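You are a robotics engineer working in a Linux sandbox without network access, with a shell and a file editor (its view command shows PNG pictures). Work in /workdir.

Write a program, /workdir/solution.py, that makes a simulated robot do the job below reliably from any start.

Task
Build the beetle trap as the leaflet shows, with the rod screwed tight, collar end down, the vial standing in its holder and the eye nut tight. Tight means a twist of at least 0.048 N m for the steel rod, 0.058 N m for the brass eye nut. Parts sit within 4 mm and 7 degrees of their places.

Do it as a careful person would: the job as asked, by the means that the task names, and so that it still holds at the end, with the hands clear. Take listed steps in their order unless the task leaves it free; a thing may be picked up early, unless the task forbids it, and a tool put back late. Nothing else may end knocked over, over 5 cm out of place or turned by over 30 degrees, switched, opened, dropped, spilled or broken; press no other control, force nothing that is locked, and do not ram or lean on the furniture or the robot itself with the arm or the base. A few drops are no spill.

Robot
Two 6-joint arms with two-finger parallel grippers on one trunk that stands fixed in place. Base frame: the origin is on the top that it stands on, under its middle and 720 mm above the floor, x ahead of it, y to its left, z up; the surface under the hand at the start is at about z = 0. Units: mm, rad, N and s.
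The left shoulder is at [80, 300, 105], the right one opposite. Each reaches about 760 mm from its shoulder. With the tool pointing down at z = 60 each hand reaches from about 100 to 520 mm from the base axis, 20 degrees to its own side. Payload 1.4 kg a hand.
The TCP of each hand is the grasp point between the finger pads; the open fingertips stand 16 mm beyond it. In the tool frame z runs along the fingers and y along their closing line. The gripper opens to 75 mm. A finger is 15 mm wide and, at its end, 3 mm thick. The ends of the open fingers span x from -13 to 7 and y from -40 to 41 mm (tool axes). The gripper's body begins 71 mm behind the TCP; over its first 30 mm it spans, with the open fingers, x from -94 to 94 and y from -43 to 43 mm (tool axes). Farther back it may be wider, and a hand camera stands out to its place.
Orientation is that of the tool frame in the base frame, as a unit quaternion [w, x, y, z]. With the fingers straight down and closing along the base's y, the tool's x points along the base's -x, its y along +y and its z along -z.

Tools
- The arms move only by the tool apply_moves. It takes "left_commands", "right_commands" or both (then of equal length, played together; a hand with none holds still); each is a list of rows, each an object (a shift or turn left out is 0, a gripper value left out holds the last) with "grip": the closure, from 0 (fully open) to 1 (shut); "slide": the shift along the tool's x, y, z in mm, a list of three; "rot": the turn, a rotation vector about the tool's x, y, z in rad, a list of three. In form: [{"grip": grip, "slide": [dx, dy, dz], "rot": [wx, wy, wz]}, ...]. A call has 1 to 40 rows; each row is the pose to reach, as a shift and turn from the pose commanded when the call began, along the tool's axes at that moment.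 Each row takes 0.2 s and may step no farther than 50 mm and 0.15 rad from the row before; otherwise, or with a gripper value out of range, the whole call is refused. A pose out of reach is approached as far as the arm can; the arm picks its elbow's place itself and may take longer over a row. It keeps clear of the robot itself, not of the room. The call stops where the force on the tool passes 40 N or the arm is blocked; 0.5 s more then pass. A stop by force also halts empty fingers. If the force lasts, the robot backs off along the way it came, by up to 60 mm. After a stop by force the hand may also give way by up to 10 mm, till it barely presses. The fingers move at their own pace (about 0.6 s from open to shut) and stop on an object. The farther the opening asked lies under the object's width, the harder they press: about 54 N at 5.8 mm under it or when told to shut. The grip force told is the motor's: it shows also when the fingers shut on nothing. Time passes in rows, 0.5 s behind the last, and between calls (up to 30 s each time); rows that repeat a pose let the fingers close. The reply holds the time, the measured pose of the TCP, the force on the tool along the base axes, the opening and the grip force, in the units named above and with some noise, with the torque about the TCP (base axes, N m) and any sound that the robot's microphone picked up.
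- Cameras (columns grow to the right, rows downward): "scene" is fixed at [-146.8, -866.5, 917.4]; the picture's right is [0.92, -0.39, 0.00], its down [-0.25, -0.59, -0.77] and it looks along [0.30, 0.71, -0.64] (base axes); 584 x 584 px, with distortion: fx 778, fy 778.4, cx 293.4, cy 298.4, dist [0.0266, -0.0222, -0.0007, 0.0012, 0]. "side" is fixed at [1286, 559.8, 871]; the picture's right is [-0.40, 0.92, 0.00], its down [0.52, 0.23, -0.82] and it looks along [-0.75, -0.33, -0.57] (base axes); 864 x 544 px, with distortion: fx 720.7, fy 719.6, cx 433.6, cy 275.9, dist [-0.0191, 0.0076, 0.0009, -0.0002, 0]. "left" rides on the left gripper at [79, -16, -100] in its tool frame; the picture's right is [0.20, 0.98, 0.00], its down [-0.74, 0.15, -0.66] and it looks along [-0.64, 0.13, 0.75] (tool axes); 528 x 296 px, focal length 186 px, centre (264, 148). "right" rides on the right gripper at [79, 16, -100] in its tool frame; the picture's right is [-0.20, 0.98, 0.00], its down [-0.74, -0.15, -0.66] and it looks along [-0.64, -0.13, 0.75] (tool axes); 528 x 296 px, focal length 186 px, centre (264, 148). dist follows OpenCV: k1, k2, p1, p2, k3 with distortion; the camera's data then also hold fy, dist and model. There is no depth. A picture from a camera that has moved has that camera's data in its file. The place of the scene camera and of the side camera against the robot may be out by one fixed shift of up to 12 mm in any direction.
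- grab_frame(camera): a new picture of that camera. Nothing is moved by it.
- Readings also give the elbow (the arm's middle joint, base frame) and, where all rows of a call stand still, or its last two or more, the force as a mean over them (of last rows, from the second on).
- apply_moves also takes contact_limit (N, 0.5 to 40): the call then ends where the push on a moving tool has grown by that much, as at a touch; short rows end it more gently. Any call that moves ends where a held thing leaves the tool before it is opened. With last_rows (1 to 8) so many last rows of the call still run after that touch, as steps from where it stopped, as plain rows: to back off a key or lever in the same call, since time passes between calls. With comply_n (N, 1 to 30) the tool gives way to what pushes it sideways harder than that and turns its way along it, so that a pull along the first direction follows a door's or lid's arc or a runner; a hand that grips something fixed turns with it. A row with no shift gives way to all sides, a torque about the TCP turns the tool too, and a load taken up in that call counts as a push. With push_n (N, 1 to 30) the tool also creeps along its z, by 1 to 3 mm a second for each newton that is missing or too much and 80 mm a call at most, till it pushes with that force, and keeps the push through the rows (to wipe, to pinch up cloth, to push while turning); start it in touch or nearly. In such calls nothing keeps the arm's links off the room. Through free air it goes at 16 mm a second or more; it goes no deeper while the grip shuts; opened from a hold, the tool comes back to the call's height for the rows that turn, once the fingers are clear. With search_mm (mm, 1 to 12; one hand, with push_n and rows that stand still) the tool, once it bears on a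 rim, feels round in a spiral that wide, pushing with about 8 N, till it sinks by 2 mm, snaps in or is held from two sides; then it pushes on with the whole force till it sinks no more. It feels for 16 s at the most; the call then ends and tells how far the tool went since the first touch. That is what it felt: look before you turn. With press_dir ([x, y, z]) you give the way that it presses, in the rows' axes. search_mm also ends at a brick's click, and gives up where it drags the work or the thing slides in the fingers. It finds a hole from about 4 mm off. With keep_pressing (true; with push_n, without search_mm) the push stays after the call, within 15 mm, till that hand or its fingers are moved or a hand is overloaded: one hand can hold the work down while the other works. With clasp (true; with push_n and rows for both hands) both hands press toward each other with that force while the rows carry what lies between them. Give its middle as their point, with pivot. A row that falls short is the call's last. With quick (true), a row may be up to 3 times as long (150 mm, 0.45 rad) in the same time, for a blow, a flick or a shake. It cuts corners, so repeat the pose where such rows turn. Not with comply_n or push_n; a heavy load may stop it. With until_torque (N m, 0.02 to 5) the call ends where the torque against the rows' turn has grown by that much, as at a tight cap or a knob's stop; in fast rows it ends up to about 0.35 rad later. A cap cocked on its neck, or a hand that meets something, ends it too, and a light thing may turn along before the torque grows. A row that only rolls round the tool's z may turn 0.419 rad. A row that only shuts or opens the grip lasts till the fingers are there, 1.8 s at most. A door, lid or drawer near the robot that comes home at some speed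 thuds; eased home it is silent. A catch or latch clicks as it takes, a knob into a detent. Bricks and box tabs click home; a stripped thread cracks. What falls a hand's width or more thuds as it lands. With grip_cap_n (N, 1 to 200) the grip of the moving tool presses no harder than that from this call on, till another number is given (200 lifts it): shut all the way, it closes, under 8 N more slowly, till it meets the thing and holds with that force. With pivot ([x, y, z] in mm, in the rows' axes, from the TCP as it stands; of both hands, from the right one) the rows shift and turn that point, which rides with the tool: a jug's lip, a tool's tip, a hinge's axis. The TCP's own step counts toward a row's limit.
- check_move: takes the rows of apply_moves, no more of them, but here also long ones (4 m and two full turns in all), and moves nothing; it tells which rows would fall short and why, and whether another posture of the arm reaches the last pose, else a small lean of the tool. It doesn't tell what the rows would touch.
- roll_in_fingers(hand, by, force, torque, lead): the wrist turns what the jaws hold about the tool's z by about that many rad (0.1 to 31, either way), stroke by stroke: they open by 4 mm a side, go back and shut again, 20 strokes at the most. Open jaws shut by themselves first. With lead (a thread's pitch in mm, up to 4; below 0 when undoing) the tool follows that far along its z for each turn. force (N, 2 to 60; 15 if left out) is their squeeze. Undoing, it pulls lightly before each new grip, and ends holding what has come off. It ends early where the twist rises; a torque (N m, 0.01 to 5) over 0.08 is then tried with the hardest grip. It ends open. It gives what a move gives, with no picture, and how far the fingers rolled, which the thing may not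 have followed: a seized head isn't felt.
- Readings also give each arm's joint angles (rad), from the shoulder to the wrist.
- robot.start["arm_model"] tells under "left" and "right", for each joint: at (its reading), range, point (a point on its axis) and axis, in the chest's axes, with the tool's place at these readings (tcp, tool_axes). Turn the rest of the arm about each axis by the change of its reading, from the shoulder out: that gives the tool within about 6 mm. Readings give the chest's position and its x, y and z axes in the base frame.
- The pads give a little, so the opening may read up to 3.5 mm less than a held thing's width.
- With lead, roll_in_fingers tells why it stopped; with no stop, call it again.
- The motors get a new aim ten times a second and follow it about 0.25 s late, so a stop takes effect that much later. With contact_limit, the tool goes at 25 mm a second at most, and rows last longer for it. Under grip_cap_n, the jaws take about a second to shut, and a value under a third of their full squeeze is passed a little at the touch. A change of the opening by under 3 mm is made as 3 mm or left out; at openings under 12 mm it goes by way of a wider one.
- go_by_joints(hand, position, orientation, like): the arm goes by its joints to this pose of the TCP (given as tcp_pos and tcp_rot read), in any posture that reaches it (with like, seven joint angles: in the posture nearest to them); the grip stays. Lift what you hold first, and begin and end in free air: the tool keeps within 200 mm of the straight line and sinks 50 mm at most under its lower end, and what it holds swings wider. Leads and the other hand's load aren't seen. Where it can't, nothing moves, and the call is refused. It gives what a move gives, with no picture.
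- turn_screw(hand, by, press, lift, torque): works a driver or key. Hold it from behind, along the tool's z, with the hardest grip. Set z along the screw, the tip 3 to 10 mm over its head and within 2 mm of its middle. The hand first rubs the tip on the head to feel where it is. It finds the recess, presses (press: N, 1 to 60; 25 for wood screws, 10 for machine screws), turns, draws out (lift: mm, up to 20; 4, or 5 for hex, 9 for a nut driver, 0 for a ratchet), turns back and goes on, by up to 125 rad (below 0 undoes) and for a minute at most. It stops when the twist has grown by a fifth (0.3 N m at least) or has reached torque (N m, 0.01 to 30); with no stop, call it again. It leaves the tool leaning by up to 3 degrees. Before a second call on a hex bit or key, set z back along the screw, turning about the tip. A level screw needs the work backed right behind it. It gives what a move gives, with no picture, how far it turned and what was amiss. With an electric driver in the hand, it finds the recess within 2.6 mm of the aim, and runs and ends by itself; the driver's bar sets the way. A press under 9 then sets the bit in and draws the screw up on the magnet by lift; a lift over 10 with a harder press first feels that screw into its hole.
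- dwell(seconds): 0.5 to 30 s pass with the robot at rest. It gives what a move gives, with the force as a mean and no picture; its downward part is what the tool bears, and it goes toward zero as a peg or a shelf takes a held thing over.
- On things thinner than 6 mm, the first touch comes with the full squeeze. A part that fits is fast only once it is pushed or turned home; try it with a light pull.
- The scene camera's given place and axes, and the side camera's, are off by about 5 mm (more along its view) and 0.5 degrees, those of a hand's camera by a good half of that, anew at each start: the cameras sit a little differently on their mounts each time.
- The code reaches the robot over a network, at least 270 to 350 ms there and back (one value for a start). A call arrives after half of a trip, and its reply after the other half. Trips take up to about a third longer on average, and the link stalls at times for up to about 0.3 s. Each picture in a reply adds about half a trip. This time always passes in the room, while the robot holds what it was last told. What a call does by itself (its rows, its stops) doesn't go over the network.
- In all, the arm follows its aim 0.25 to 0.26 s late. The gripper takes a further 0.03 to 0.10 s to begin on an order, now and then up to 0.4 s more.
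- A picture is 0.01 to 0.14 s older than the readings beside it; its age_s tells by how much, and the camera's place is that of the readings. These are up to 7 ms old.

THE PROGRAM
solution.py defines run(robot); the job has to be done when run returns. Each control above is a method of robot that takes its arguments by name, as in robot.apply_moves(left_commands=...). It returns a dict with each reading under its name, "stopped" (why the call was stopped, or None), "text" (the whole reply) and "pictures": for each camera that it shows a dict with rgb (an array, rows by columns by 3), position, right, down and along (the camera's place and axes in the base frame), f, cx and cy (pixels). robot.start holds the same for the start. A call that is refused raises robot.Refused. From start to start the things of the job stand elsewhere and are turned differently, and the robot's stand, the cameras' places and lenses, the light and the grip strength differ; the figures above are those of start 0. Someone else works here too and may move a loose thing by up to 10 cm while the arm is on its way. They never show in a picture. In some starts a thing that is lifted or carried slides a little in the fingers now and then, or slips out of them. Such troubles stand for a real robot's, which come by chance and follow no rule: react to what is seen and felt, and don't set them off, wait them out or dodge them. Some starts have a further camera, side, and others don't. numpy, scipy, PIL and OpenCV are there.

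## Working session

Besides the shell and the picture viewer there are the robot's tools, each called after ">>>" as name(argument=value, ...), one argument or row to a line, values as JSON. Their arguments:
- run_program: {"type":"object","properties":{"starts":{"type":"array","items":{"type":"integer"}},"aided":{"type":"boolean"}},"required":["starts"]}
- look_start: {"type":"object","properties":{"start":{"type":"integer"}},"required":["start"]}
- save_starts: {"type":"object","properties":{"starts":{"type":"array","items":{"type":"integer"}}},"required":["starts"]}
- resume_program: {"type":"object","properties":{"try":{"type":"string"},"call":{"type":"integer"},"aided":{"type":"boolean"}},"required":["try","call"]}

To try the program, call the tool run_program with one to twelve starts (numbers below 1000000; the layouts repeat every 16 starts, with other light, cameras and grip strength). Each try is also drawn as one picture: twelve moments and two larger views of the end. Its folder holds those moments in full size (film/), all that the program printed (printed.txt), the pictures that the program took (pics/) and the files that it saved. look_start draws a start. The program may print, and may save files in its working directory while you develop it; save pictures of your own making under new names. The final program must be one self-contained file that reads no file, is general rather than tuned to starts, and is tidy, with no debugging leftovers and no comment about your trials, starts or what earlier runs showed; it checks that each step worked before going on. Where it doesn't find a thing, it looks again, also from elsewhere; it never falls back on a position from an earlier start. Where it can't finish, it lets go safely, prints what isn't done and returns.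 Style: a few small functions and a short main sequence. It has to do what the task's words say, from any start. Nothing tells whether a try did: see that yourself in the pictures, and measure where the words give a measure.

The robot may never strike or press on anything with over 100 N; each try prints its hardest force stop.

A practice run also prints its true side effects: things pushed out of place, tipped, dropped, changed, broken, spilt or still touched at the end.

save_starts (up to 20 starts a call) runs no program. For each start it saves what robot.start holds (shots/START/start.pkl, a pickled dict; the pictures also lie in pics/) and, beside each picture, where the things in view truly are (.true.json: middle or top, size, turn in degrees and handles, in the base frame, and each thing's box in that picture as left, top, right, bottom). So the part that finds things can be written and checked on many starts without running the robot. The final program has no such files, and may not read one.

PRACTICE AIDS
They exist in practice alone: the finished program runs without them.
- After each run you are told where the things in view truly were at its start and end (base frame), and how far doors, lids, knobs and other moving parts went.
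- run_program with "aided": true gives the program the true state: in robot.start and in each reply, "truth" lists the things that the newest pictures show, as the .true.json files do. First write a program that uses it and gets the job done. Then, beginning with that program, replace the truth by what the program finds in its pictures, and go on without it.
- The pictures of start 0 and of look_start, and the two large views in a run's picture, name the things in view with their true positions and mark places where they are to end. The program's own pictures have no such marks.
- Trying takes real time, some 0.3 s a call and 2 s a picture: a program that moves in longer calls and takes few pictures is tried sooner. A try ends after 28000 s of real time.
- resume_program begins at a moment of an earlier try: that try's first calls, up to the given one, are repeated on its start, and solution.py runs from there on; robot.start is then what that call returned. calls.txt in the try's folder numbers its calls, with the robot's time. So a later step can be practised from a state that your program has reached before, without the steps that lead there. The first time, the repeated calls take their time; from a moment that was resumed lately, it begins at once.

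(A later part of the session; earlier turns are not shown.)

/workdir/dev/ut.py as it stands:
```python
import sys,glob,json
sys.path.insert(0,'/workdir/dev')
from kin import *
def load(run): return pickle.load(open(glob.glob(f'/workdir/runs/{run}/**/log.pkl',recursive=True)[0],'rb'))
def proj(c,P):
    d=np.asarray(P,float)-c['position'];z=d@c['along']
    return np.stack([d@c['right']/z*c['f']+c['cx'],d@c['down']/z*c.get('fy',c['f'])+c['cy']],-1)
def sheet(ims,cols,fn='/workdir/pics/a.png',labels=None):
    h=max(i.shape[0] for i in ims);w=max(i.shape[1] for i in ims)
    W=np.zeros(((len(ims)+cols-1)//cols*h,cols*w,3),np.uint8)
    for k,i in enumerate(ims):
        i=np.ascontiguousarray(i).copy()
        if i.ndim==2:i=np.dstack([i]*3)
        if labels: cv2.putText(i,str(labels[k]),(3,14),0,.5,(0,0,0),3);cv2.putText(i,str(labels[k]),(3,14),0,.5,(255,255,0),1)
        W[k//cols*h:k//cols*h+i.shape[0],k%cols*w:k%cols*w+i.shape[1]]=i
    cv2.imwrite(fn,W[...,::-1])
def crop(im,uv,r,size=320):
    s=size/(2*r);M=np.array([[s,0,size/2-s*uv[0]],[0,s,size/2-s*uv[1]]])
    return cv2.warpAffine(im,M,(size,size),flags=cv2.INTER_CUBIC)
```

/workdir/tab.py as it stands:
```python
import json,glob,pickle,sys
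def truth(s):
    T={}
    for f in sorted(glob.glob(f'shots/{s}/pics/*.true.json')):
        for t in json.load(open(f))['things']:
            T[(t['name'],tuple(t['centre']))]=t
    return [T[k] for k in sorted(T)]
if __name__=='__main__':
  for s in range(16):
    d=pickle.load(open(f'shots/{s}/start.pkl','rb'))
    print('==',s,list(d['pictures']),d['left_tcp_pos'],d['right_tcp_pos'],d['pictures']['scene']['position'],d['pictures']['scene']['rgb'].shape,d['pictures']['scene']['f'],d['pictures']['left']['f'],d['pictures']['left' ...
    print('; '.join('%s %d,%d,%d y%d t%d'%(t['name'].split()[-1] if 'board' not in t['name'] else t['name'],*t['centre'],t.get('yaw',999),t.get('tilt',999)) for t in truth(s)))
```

```bash
cd /workdir && cat dev/kin.py dev/ba0.py && cat /tmp/fing.py; ./py tab.py
```

```text
import numpy as np, cv2, pickle, time
from scipy.spatial.transform import Rotation as Rot
np.set_printoptions(precision=2,suppress=True,linewidth=200)
def q2R(q): return Rot.from_quat([q[1],q[2],q[3],q[0]]).as_matrix()
def R2q(R):
    q=Rot.from_matrix(R).as_quat(); return [float(q[3]),float(q[0]),float(q[1]),float(q[2])]
def rv(v): return cv2.Rodrigues(np.asarray(v,float))[0]
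def logR(R): return Rot.from_matrix(R).as_rotvec()
X,Y,Z=np.eye(3)
rad=np.radians;deg=np.degrees;norm=np.linalg.norm
DOWN=np.diag([-1.,1,-1])
SIDE={'left':1,'right':-1}
AXES=np.array([Z,Y,Y,Y,Z,X])
LINKS=np.array([[20.2,0,105.1],[0,0,264],[244.9,0,59.8],[73.8,0,0],[0,0,0],[166.4,0,-44.1]])
FLANGE=np.array([[0,0,1.],[0,1,0],[-1,0,0]])
LO=np.array([-2.58,-1.535,-1.535,-1.535,-1.535,-2.059]);HI=np.array([2.58,2.059,1.483,1.535,1.535,2.059])
def myq(h,a):
    s=SIDE[h];return np.array([-s*a[0],a[1],a[3]-np.pi/2,a[4],s*(a[5]-np.pi/2),-s*a[6]])
def fk(h,q,L=None):
    L=LINKS if L is None else L
    p=np.array([60.,300*SIDE[h],0]);R=np.eye(3);P=[];A=[]
    for a,l,x in zip(AXES,L,q):
        P.append(p);A.append(R@a);R=R@rv(a*x);p=p+R@l
    return p,R@FLANGE,np.array(P),np.array(A)
def ik(h,p,R,q0=None):
    if q0 is None: q0=[np.arctan2(p[1]-300*SIDE[h],p[0]-60),.4,0,1,0,0]
    q=np.array(q0,float)
    for it in range(50):
        P,Q,C,A=fk(h,q)
        e=np.r_[p-P,200*logR(R@Q.T)]
        if np.abs(e).max()<.01:break
        J=np.c_[np.cross(A,P-C),200*A].T
        d=np.linalg.solve(J.T@J+10*np.eye(6),J.T@e)
        q=np.clip(q+d*min(1,.5/(np.abs(d).max()+1e-9)),LO,HI)
    return q,norm(e)
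def aim(az,pitch,roll=0): return rv(Z*rad(az))@rv(-Y*rad(pitch))@DOWN@rv(Z*rad(roll))
def azim(h,p): return deg(np.arctan2(p[1]-300*SIDE[h],p[0]-60))
from ut import *
import scipy.sparse as sp, scipy.sparse.linalg as sl
def mount(h):
    s=SIDE[h]
    return np.array([78.5,-16.5*s,-100.1]),Rot.from_matrix(np.array([[.2031*s,.9792,0],[-.7386,.153*s,-.6565],[-.6428,.1336*s,.7543]]).T).as_matrix()
F=186.4
def feats(im,h):
    S=260.
    a,b=np.meshgrid(np.arange(-280,280)/S/2,np.arange(-185,185)/S/2);w=1-a*a-b*b
    u,v=(2*a/w*F+263.5).astype('f4'),(2*b/w*F+147.5).astype('f4')
    g=cv2.cvtColor(im,cv2.COLOR_RGB2GRAY);g=cv2.createCLAHE(2.,(6,4)).apply(g)
    m=np.full(g.shape,255,np.uint8);m[:3]=0;m[-3:]=0;m[:,:3]=0;m[:,-3:]=0
    poly=np.array([[212,98],[222,110],[212,235],[295,245],[300,120],[325,120],[415,235],[415,296],[90,296],[90,200]])
    if h=='right':poly[:,0]=528-poly[:,0]
    cv2.fillPoly(m,[poly],0)
    k,d=cv2.SIFT_create(contrastThreshold=.015,edgeThreshold=10,enable_precise_upscale=True).detectAndCompute(cv2.remap(g,u,v,cv2.INTER_CUBIC,borderMode=cv2.BORDER_REPLICATE),cv2.remap(m,u,v,cv2.INTER_NEAREST))
    p=(np.array([x.pt for x in k])-[280,185])/S/2;w=1-(p**2).sum(1)
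    r=np.c_[2*p,w];r/=norm(r,axis=1)[:,None]
    return r,np.sqrt(d/d.sum(1)[:,None]),np.array([x.size for x in k])
def skew(v):
    S=np.zeros(v.shape[:-1]+(3,3));S[...,0,1]=-v[...,2];S[...,0,2]=v[...,1];S[...,1,2]=-v[...,0];return S-np.swapaxes(S,-1,-2)
def cam(h,q,m):
    p,R,C,A=fk(h,q);t,Q=mount(h)
    c=p+R@(t+m[:3]);Rc=R@rv(m[3:])@Q
    J=np.c_[np.cross(A,c-C),A].T;M=np.zeros((6,6));M[:3,:3]=R;M[3:,3:]=R
    return c,Rc,J,M
def match(E,Fe,cams,tol):
    out=[]
    for i in range(len(E)):
        for j in range(i):
            (ci,Ri),(cj,Rj)=cams[i][:2],cams[j][:2]
            b=cj-ci
            if norm(b)<25 or norm(b)>350 or Ri[:,2]@Rj[:,2]<.2: continue
            S=Fe[i][1]@Fe[j][1].T
            k=S.argmax(1);top=np.partition(S,-2,axis=1)[:,-2:]
            ok=((1-top[:,1])<.64*(1-top[:,0]))&(S.argmax(0)[k]==np.arange(len(k)))&(Fe[i][2]<10)
            a=np.nonzero(ok)[0];k=k[a]
            ri=Fe[i][0][a]@Ri.T;rj=Fe[j][0][k]@Rj.T;b=b/norm(b)
            e=(np.cross(b,ri)*rj).sum(1)/np.sqrt((np.cross(b,ri)**2).sum(1)+(np.cross(b,rj)**2).sum(1))
            ok=(abs(e)<tol)&(ri@b-rj@b>-tol)
            if ok.sum()>=8: out.append((i,j,a[ok],k[ok]))
    return out
def solve(run):
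    L=load(run);E=[];
    for n,e in enumerate(L):
        if e['kind']=='pic' and e['tag']!='grip' and e['h'] in SIDE:
            e['n']=n;c=e['c'];t,Q=mount(e['h']);R=np.c_[c['right'],c['down'],c['along']]@Q.T
            e['qc']=ik(e['h'],c['position']-R@t,R,e['q'])[0];E.append(e)
    Fe=[feats(e['c']['rgb'],e['h']) for e in E];N=len(E)
    hi=np.array([e['h']=='right' for e in E])*1
    x=np.zeros(24+6*N)
    def cams(): return [cam(e['h'],e['qc']+x[12*k:12*k+6]+x[24+6*i:30+6*i],x[12*k+6:12*k+12]) for i,(e,k) in enumerate(zip(E,hi))]
    def Gm(C):
        G=np.zeros((6*N,len(x)))
        for i,k in enumerate(hi):
            G[6*i:6*i+6,12*k:12*k+6]=G[6*i:6*i+6,24+6*i:30+6*i]=C[i][2];G[6*i:6*i+6,12*k+6:12*k+12]=C[i][3]
        return G
    sig=np.r_[np.tile([.04]*6+[3]*3+[.006]*3,2),[.015]*6*N]
    M=match(E,Fe,cams(),.08)
    I=np.concatenate([[i]*len(a) for i,j,a,b in M]);Jx=np.concatenate([[j]*len(a) for i,j,a,b in M])
    ra=np.concatenate([Fe[i][0][a] for i,j,a,b in M]);rb=np.concatenate([Fe[j][0][b] for i,j,a,b in M])
    for s in [.03,.02,.01,.01,.005,.005,.003,.003,.002,.002]:
        C=cams();c=np.array([k[0] for k in C]);R=np.array([k[1] for k in C])
        a=np.einsum('nij,nj->ni',R[I],ra);b=np.einsum('nij,nj->ni',R[Jx],rb);t=c[Jx]-c[I]
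        den=np.sqrt((np.cross(t,a)**2).sum(1)+(np.cross(t,b)**2).sum(1))[:,None]
        ab=np.cross(a,b)/den;e=(ab*t).sum(1);ab-=t*(e/(t*t).sum(1))[:,None]
        V=np.c_[-ab,np.cross(a,np.cross(b,t))/den,ab,np.cross(b,np.cross(t,a))/den]
        w=1/np.sqrt(1+(e/s)**2)/s
        A=sp.csr_matrix(((V*w[:,None]).ravel(),(np.repeat(np.arange(len(e)),12),np.c_[6*I[:,None]+np.arange(6),6*Jx[:,None]+np.arange(6)].ravel())),shape=(len(e),6*N));G=Gm(C)
        x-=np.linalg.solve(G.T@(A.T@A).toarray()@G+np.diag(sig**-2.),G.T@(A.T@(e*w))+x/sig**2)
    print('pairs',len(M),'matches',len(e),'median px',np.median(abs(e))*F)
    # tracks
    M=match(E,Fe,cams(),.005);off=np.cumsum([0]+[len(f[0]) for f in Fe])
    a=np.concatenate([off[i]+a for i,j,a,b in M]);b=np.concatenate([off[j]+b for i,j,a,b in M])
    n,lab=sp.csgraph.connected_components(sp.coo_matrix((np.ones(len(a)),(a,b)),shape=(off[-1],)*2),directed=False)
    img=np.repeat(np.arange(N),np.diff(off));rays=np.concatenate([f[0] for f in Fe])
    C=cams();c=np.array([k[0] for k in C]);R=np.array([k[1] for k in C]);P=[];ob=[]
    for l in np.nonzero(np.bincount(lab)>=3)[0]:
        o=np.nonzero(lab==l)[0];d=np.einsum('nij,nj->ni',R[img[o]],rays[o]);Pm=np.eye(3)-d[:,:,None]*d[:,None]
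        if np.linalg.eigvalsh(Pm.mean(0))[0]<.0005: continue
        p=np.linalg.solve(Pm.sum(0),np.einsum('nij,nj->i',Pm,c[img[o]]));v=p-c[img[o]]
        if ((v*d).sum(1)/norm(v,axis=1)).min()>np.cos(.03): ob+=[(len(P),k) for k in o];P.append(p)
    P=np.array(P);pi,o=np.array(ob).T;I=img[o];r=rays[o];intr=np.zeros(4)
    uv=r[:,:2]/r[:,2:]
    for it,s in enumerate([3,2,1,1,.7,.7,.5,.5,.5,.5]):
        C=cams();c=np.array([k[0] for k in C]);R=np.array([k[1] for k in C])
        v=P[pi]-c[I];l=np.einsum('nji,nj->ni',R[I],v);pr=l[:,:2]/l[:,2:]
        Ji=F*np.stack([uv,uv*(uv**2).sum(1)[:,None],uv*0+[1,0],uv*0+[0,1]],-1)
        e=F*(pr-uv)+Ji@intr
        D=np.zeros((len(e),2,3));D[:,0,0]=D[:,1,1]=1;D[:,:,2]=-pr;D=F*D/l[:,2,None,None]@R[I].transpose(0,2,1)
        w=(1/np.sqrt(1+(e**2).sum(1)/s**2)/s)[:,None,None]
        Jc=np.concatenate([-D,D@skew(v),Ji],2)*w;rows=np.arange(2*len(e)).reshape(-1,2,1)
        cols=np.c_[6*I[:,None]+np.arange(6),np.tile(6*N+np.arange(4),(len(e),1))]
        A=sp.csr_matrix((Jc.ravel(),(np.broadcast_to(rows,Jc.shape).ravel(),np.broadcast_to(cols[:,None],Jc.shape).ravel())),shape=(2*len(e),6*N+4))
        B=sp.csr_matrix(((D*w).ravel(),(np.broadcast_to(rows,D.shape).ravel(),np.broadcast_to((3*pi[:,None]+np.arange(3))[:,None],D.shape).ravel())))
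        H=np.zeros((len(P),3,3));np.add.at(H,pi,(D*w).transpose(0,2,1)@(D*w));Hi=sp.block_diag(np.linalg.inv(H+1e-7*np.eye(3))).tocsr()
        ew=(e*w[:,0]).ravel();W=A.T@B
        S=(A.T@A-W@Hi@W.T).toarray();g=A.T@ew-W@(Hi@(B.T@ew))
        G=sp.block_diag([Gm(C),np.eye(4)]).toarray();sg=np.r_[sig,.02,.02,.02,.02]
        dx=-np.linalg.solve(G.T@S@G+np.diag(sg**-2.),G.T@g+np.r_[x,intr]/sg**2)
        x+=dx[:-4];intr+=dx[-4:];P-=(Hi@(B.T@ew+W.T@(G@dx))).reshape(-1,3)
    print('points',len(P),'obs',len(e),'median',np.median(norm(e,axis=1)),'intr',intr*[100,100,F,F])
    return E,x,P,np.bincount(I,minlength=N),cams()
if __name__=='__main__':
  for run in sys.argv[1:]:
    t=time.time();E,x,P,cnt,C=solve(run);print(time.time()-t)
    for k in (0,12):print('off',deg(x[k:k+6]),'mount',x[k+6:k+9],deg(x[k+9:k+12]))
    T=P[(abs(P[:,2])<25)&(abs(P[:,1])<600)&(P[:,0]<520)&(P[:,0]>0)];print(np.histogram(T[:,2],np.arange(-20,25,2))[0])
    for e,c in zip(E,C): e['true']=c[:2]
    pickle.dump((E,x,P,cnt),open(f'/tmp/ba_{run}.pkl','wb'))
from eng0 import *
from ba0 import mount
t,Q=mount('left')
def bp(u,v,y): d=Q@[(u-263.5)/186.4,(v-147.5)/186.4,1];return t+d*(y-t[1])/d[1]
for p in [(313,129),(308.5,143),(306,180),(303,228),(351,216),(360,235)]: pass
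G=[]
for run in ('004_start0','004_start12','004_start13','005_start14'):
    L=load(run)
    for h in SIDE:
        E=[e for e in L if e['kind']=='pic' and e['h']==h]
        G.append((h,[(e['c']['rgb'],e['o']) for e in [e for e in E if e['tag']=='grip']+E[:5]]))
for s in range(1,12):
    d=pickle.load(open(f'shots/{s}/start.pkl','rb'))
    for h in SIDE: G.append((h,[(d['pictures'][h]['rgb'],75)]))
# outer front edge (3 pts), inner back edge (3 pts), tip
a=np.array([5.5,2.2,11, 6.5,7.5,-15, 9,23,-48,   -9,0,10, -25,0,-8,  -48,0,-35., 4.5,1.2,16.5,-5,0,14.])
a0=a.copy();pri=np.array([.1,.1,100]*3+[.1,100,100]*3+[100,100,.1]*2)
def pts(a,o):
    V=a.reshape(-1,3);P=[];T=[]
    for s in (1,-1):
        W=(V+[0,o/2,0])*[1,s,1]
        for i,j,n in ((0,1,12),(1,2,12),(3,4,12),(4,5,10),(6,7,5)):
            P.append(W[i]+(W[j]-W[i])*(np.arange(n)[:,None]+.5)/n);T.append(np.tile(unit(W[j]-W[i]),(n,1)))
    return np.concatenate(P),np.concatenate(T)
def near(u,v,x=None,z=None): d=Q@[(u-263.5)/186.4,(v-147.5)/186.4,1];return d
def tri(p,q):
    d1,d2=near(*p),near(*q)*[1,-1,1];t2=t*[1,-1,1];k=np.linalg.lstsq(np.c_[d1,-d2],t2-t,rcond=None)[0];return t+d1*k[0]-[0,37.5,0]
print(tri((316,129),(210,111.5)),tri((380,210),(110,196)))
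M=np.zeros((len(G),6))
for it,sig in enumerate([6,5,4,3,2,2,1.5,1,1,1,.8,.8]):
    n=len(a);H=np.diag(np.r_[pri,np.tile([1/2**2]*3+[1/.003**2]*3,len(G))*sig**2]);g=-H@np.r_[a-a0,M.ravel()]
    for k,(h,ims) in enumerate(G):
        t,Q=mount(h)
        for im,o in ims:
            v=View(im,t+M[k,:3],rv(M[k,3:])@Q,187.);P,T=pts(a,o)
            uv,nn,d,w,J=edges(v,P,T,sig)
            inner=np.tile(np.arange(51)>=24,2);s=np.repeat([1,-1],51)
            w=w*~(inner&((s*(P[:,1]-t[1])<8)|(o<30)))
            A=np.zeros((len(P),len(g)));A[:,:n]=np.stack([((pts(a+e,o)[0]-P)*J).sum(1) for e in np.eye(n)],1)
            A[:,n+6*k:n+6*k+6]=-np.c_[J,np.cross(P-v.c,J)]
            H+=A.T@(A*w[:,None]);g+=A.T@(w*d)
    x=np.linalg.solve(H,g);a+=x[:n];M+=x[n:].reshape(-1,6)
print(a.reshape(-1,3));print(np.c_[M[:8,:3],deg(M[:8,3:])]);print(M.std(0)*[1,1,1,57,57,57])
out=[]
for k in (1,6,7):
    h,ims=G[k];t,Q=mount(h);im,o=ims[0];v=View(im,t+M[k,:3],rv(M[k,3:])@Q,187.)
    b=crop((255*(im/255.)**.6).astype('u1'),(264,190),110,550)
    for q in (v.px(pts(a,o)[0])-(264,190))*2.5+275: cv2.circle(b,(int(q[0]*8),int(q[1]*8)),10,(0,255,255),-1,cv2.LINE_AA,3)
    for q in (v.px(np.array([[0,s*o/2,z] for s in(1,-1) for z in (0,16)]))-(264,190))*2.5+275: cv2.circle(b,(int(q[0]*8),int(q[1]*8)),14,(0,255,0),-1,cv2.LINE_AA,3)
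    out.append(b[:450])
sheet(out,3)
== 0 ['scene', 'right', 'left', 'side'] [397.7, 296.5, 112.0] [398.7, -297.1, 118.9] [-146.8 -866.5  917.4] (584, 584, 3) 778.0 186.4 (296, 528, 3)
leaflet 616,115,133 y-90 t0; spacer 90,37,8 y-151 t0; spacer 162,-109,8 y-149 t0; spacer 310,-285,8 y102 t0; nut 550,-134,9 y132 t107; vial 293,-195,24 y61 t0; funnel board 365,360,15 y-90 t0; strainer 417,-284,12 y-86 t7; funnel 195,373,21 y-144 t13; funnel 365,352,24 y-90 t0; funnel 410,527,16 y107 t0; roof board 365,-130,15 y-90 t0; rod 367,271,24 y-90 t90; cup 319,96,25 y-5 t0; roof 420,-42,19 y-176 t0; holder 219,113,19 y29 t0
== 1 ['scene', 'right', 'left', 'side'] [398.2, 295.8, 112.0] [399.1, -296.6, 118.9] [-283.9 -571.6 1268.8] (584, 584, 3) 738.2 186.4 (296, 528, 3)
leaflet 616,15,133 y-90 t0; spacer 223,-345,16 y66 t0; spacer 243,-95,8 y-92 t0; spacer 374,-77,8 y-56 t0; nut 486,-37,9 y161 t107; vial 261,-379,16 y85 t0; funnel board 365,260,15 y-90 t0; strainer 123,-45,8 y21 t0; funnel 194,405,16 y-119 t0; funnel 365,252,24 y-90 t0; funnel 448,393,21 y-102 t14; roof board 365,-230,15 y-90 t0; rod 367,171,24 y-90 t90; cup 360,29,25 y40 t0; roof 427,-278,19 y179 t0; holder 526,-397,19 y-46 t0
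== 2 ['scene', 'right', 'left', 'side'] [395.4, 296.8, 110.9] [400.1, -296.7, 116.3] [ -41.9 -508.1  874.6] (584, 584, 3) 531.0 186.4 (296, 528, 3)
leaflet 616,65,133 y-90 t0; spacer 286,-86,16 y142 t0; spacer 287,-130,16 y-30 t0; spacer 302,-330,8 y91 t0; nut 481,-10,9 y-169 t107; vial 267,-281,24 y-34 t0; funnel board 365,310,15 y-90 t0; strainer 113,-106,8 y-84 t0; funnel 237,371,24 y-132 t0; funnel 365,302,24 y-90 t0; funnel 434,423,24 y109 t0; roof board 365,-180,15 y-90 t0; rod 367,221,24 y-90 t90; cup 296,97,25 y-54 t0; roof 430,-135,19 y-90 t0; holder 500,-316,24 y-96 t13
== 3 ['scene', 'right', 'left', 'side'] [397.2, 296.0, 112.2] [398.4, -296.7, 118.9] [ 761.2 -345.6  929.9] (584, 584, 3) 486.8 186.4 (296, 528, 3)
leaflet 616,-185,133 y-90 t0; spacer 232,-132,8 y-74 t0; spacer 252,-569,8 y85 t0; spacer 290,-312,16 y-175 t0; nut 192,-577,9 y-112 t107; vial 292,-544,24 y-164 t0; funnel board 365,60,15 y-90 t0; strainer 305,-409,16 y-41 t0; funnel 194,110,21 y-105 t13; funnel 336,62,24 y47 t0; funnel 442,239,16 y151 t0; roof board 365,-430,15 y-90 t0; rod 367,-29,24 y-90 t90; cup 367,-166,25 y-82 t0; roof 430,-385,19 y-90 t0; holder 456,-519,27 y-75 t0
== 4 ['scene', 'right', 'left', 'side'] [400.0, 296.4, 104.4] [399.3, -299.6, 124.6] [-315.7 -450.   780.6] (584, 584, 3) 569.9 186.4 (296, 528, 3)
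leaflet 616,115,133 y-90 t0; spacer 231,-188,16 y-32 t0; spacer 249,37,8 y-148 t0; spacer 302,28,8 y-28 t0; nut 394,-182,17 y115 t107; vial 296,-201,24 y-47 t0; funnel board 365,360,15 y-90 t0; strainer 142,-3,8 y-61 t0; funnel 149,191,16 y86 t0; funnel 315,384,24 y105 t0; funnel 507,551,16 y14 t0; roof board 365,-130,15 y-90 t0; rod 367,271,24 y-90 t90; cup 294,119,25 y-177 t0; roof 414,-19,19 y179 t0; holder 517,-280,19 y-122 t0
== 5 ['scene', 'right', 'left', 'side'] [392.5, 296.5, 113.1] [398.9, -296.5, 118.9] [-145.9 -667.4 1130.2] (584, 584, 3) 788.1 186.4 (296, 528, 3)
leaflet 616,65,133 y-90 t0; spacer 149,-347,8 y-41 t0; spacer 190,-228,9 y-89 t90; spacer 248,-295,16 y81 t0; nut 195,-54,12 y145 t90; vial 256,-333,16 y18 t0; funnel board 365,310,15 y-90 t0; strainer 238,114,8 y41 t0; funnel 199,362,22 y-77 t15; funnel 341,466,16 y-158 t0; funnel 407,297,24 y171 t0; roof board 365,-180,15 y-90 t0; rod 367,221,24 y-90 t90; cup 390,62,25 y-79 t0; roof 430,-135,19 y-90 t0; holder 335,-280,27 y108 t0
== 6 ['scene', 'right', 'left', 'side'] [396.4, 296.3, 112.1] [399.1, -296.3, 118.9] [-336.8 -892.8  997.6] (584, 584, 3) 754.1 186.4 (296, 528, 3)
leaflet 616,15,133 y-90 t0; spacer 219,-139,16 y61 t0; spacer 230,-76,8 y106 t0; spacer 232,-291,16 y168 t0; nut 227,-251,17 y55 t107; vial 285,-386,9 y2 t90; funnel board 365,260,15 y-90 t0; strainer 377,-409,8 y153 t0; funnel 130,78,16 y86 t0; funnel 318,289,24 y6 t0; funnel 465,446,16 y49 t0; roof board 365,-230,15 y-90 t0; rod 367,171,24 y-90 t90; cup 329,25,25 y124 t0; roof 430,-185,19 y-90 t0; holder 154,-383,19 y-70 t0
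== 7 ['scene', 'right', 'left', 'side'] [397.1, 296.1, 110.8] [398.5, -296.0, 117.2] [-501.  -717.3 1069.8] (584, 584, 3) 717.7 186.4 (296, 528, 3)
leaflet 616,15,133 y-90 t0; spacer 256,-378,8 y-44 t0; spacer 408,-341,16 y173 t0; spacer 506,-406,8 y-98 t0; nut 491,-268,17 y143 t107; vial 293,-295,24 y-166 t0; funnel board 365,260,15 y-90 t0; strainer 145,-396,8 y48 t0; funnel 127,140,16 y122 t0; funnel 365,252,24 y-90 t0; funnel 467,375,24 y-96 t0; roof board 365,-230,15 y-90 t0; rod 367,171,24 y-90 t90; cup 323,13,25 y99 t0; roof 437,-145,19 y84 t0; holder 193,-111,23 y132 t14
== 8 ['scene', 'right', 'left', 'side'] [397.9, 296.1, 113.6] [396.4, -296.2, 120.7] [ -23.6 -904.7  483.7] (584, 584, 3) 614.8 186.4 (296, 528, 3)
leaflet 616,-85,133 y-90 t0; spacer 214,-115,8 y-169 t0; spacer 294,-484,8 y166 t0; spacer 387,-400,16 y-94 t0; nut 304,-369,17 y-23 t107; vial 228,-481,16 y29 t0; funnel board 365,160,15 y-90 t0; strainer 141,-473,8 y168 t0; funnel 199,185,22 y164 t16; funnel 405,161,24 y-94 t0; funnel 421,359,16 y61 t0; roof board 365,-330,15 y-90 t0; rod 367,71,24 y-90 t90; cup 373,-102,25 y52 t0; roof 443,-287,19 y-90 t0; holder 137,-229,19 y179 t0
== 9 ['scene', 'right', 'left', 'side'] [399.0, 295.8, 111.7] [187.6, -630.3, 117.7] [-246.9  326.7  790.7] (584, 584, 3) 571.6 186.4 (296, 528, 3)
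spacer 243,-525,16 y-90 t0; spacer 276,-262,8 y149 t0; spacer 585,-432,8 y-18 t0; nut 368,-617,9 y92 t107; vial 314,-549,24 y101 t0; crank 160,-879,185 y999 t999; funnel board 365,60,15 y-90 t0; strainer 394,-532,16 y148 t0; funnel 194,182,21 y-27 t13; funnel 329,107,24 y-88 t0; funnel 445,197,21 y0 t13; roof board 365,-430,15 y-90 t0; rod 367,-29,24 y-90 t90; cup 329,-158,25 y-60 t0; roof 430,-385,19 y-90 t0; holder 75,-511,19 y108 t0
== 10 ['scene', 'right', 'left', 'side'] [397.6, 296.5, 116.2] [395.4, -296.0, 123.7] [936.8 440.1 628.7] (584, 584, 3) 507.4 186.4 (296, 528, 3)
leaflet 616,115,133 y-90 t0; spacer 232,81,8 y-150 t0; spacer 260,-328,8 y146 t0; spacer 266,-225,16 y-94 t0; nut 425,-304,9 y79 t107; vial 278,-189,24 y0 t0; funnel board 365,360,15 y-90 t0; strainer 76,-86,8 y-172 t0; funnel 211,412,24 y-36 t0; funnel 365,352,24 y-90 t0; funnel 460,422,24 y-90 t0; roof board 365,-130,15 y-90 t0; rod 367,271,24 y-90 t90; cup 382,87,25 y-107 t0; roof 430,-85,19 y-90 t0; holder 159,-105,19 y-50 t0
== 11 ['scene', 'right', 'left', 'side'] [397.8, 295.9, 117.3] [394.7, -296.3, 124.1] [-301.1 -532.9  630. ] (584, 584, 3) 606.4 186.4 (296, 528, 3)
leaflet 616,115,133 y-90 t0; spacer 268,-241,16 y148 t0; spacer 391,56,8 y59 t0; spacer 426,-235,16 y-136 t0; nut 195,-124,9 y176 t107; vial 314,-280,16 y31 t0; funnel board 365,360,15 y-90 t0; strainer 303,-78,16 y151 t0; funnel 267,422,24 y-90 t0; funnel 365,352,24 y-90 t0; funnel 377,471,24 y92 t0; roof board 365,-130,15 y-90 t0; rod 367,271,24 y-90 t90; cup 333,159,25 y100 t0; roof 430,-85,19 y-90 t0; holder 410,-360,19 y-156 t0
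== 12 ['scene', 'right', 'left', 'side'] [394.0, 296.1, 115.3] [398.9, -296.2, 118.9] [-251.2 -762.9 1082.1] (584, 584, 3) 788.1 186.4 (296, 528, 3)
leaflet 616,115,133 y-90 t0; spacer 176,43,8 y-50 t0; spacer 243,-225,16 y-90 t0; spacer 247,61,8 y-76 t0; nut 318,-305,9 y-15 t107; vial 284,-218,24 y-55 t0; funnel board 365,360,15 y-90 t0; strainer 191,-338,8 y116 t0; funnel 157,174,16 y-8 t0; funnel 344,395,24 y14 t0; funnel 483,504,20 y-84 t10; roof board 365,-130,15 y-90 t0; rod 367,271,24 y-90 t90; cup 363,127,25 y171 t0; roof 430,-85,19 y-90 t0; holder 480,-237,27 y147 t0
== 13 ['scene', 'right', 'left', 'side'] [397.7, 296.4, 112.4] [398.0, -296.9, 119.0] [ 400.  -925.5  340.2] (584, 584, 3) 548.8 186.4 (296, 528, 3)
leaflet 616,15,133 y-90 t0; spacer 285,-287,16 y-74 t0; spacer 460,-39,8 y-115 t0; spacer 471,-282,16 y159 t0; nut 215,-50,9 y-147 t107; vial 227,-379,16 y164 t0; funnel board 365,260,15 y-90 t0; strainer 379,-401,8 y-71 t0; funnel 130,110,16 y123 t0; funnel 357,415,16 y-28 t0; funnel 365,252,24 y-90 t0; roof board 365,-230,15 y-90 t0; rod 367,171,24 y-90 t90; cup 356,26,25 y133 t0; roof 440,-177,19 y-178 t0; holder 296,-118,27 y169 t0
== 14 ['scene', 'right', 'left', 'side'] [399.8, 296.7, 109.8] [398.6, -296.2, 119.2] [-266.8 -468.   846.9] (584, 584, 3) 543.5 186.4 (296, 528, 3)
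leaflet 616,15,133 y-90 t0; spacer 233,-383,8 y155 t0; spacer 354,-419,8 y-43 t0; spacer 449,-37,8 y115 t0; nut 157,-173,9 y20 t107; vial 263,-318,24 y140 t0; funnel board 365,260,15 y-90 t0; strainer 186,-47,8 y107 t0; funnel 130,130,16 y-4 t0; funnel 380,393,21 y103 t14; funnel 395,260,24 y-84 t0; roof board 365,-230,15 y-90 t0; rod 367,171,24 y-90 t90; cup 319,1,25 y143 t0; roof 430,-185,19 y-90 t0; holder 407,-323,27 y-71 t0
== 15 ['scene', 'right', 'left', 'side'] [397.0, 296.3, 112.5] [399.0, -297.0, 118.6] [-250.9 -424.2  863.1] (584, 584, 3) 658.5 186.4 (296, 528, 3)
leaflet 616,65,133 y-90 t0; spacer 181,5,8 y118 t0; spacer 243,-275,16 y-90 t0; spacer 413,-295,16 y-72 t0; nut 273,-202,17 y46 t107; vial 294,-330,16 y-22 t0; funnel board 365,310,15 y-90 t0; strainer 309,-102,16 y-175 t0; funnel 198,385,21 y-161 t15; funnel 365,302,24 y-90 t0; funnel 457,483,16 y136 t0; roof board 365,-180,15 y-90 t0; rod 367,221,24 y-90 t90; cup 300,54,25 y88 t0; roof 430,-135,19 y-90 t0; holder 309,-396,19 y-139 t0
```

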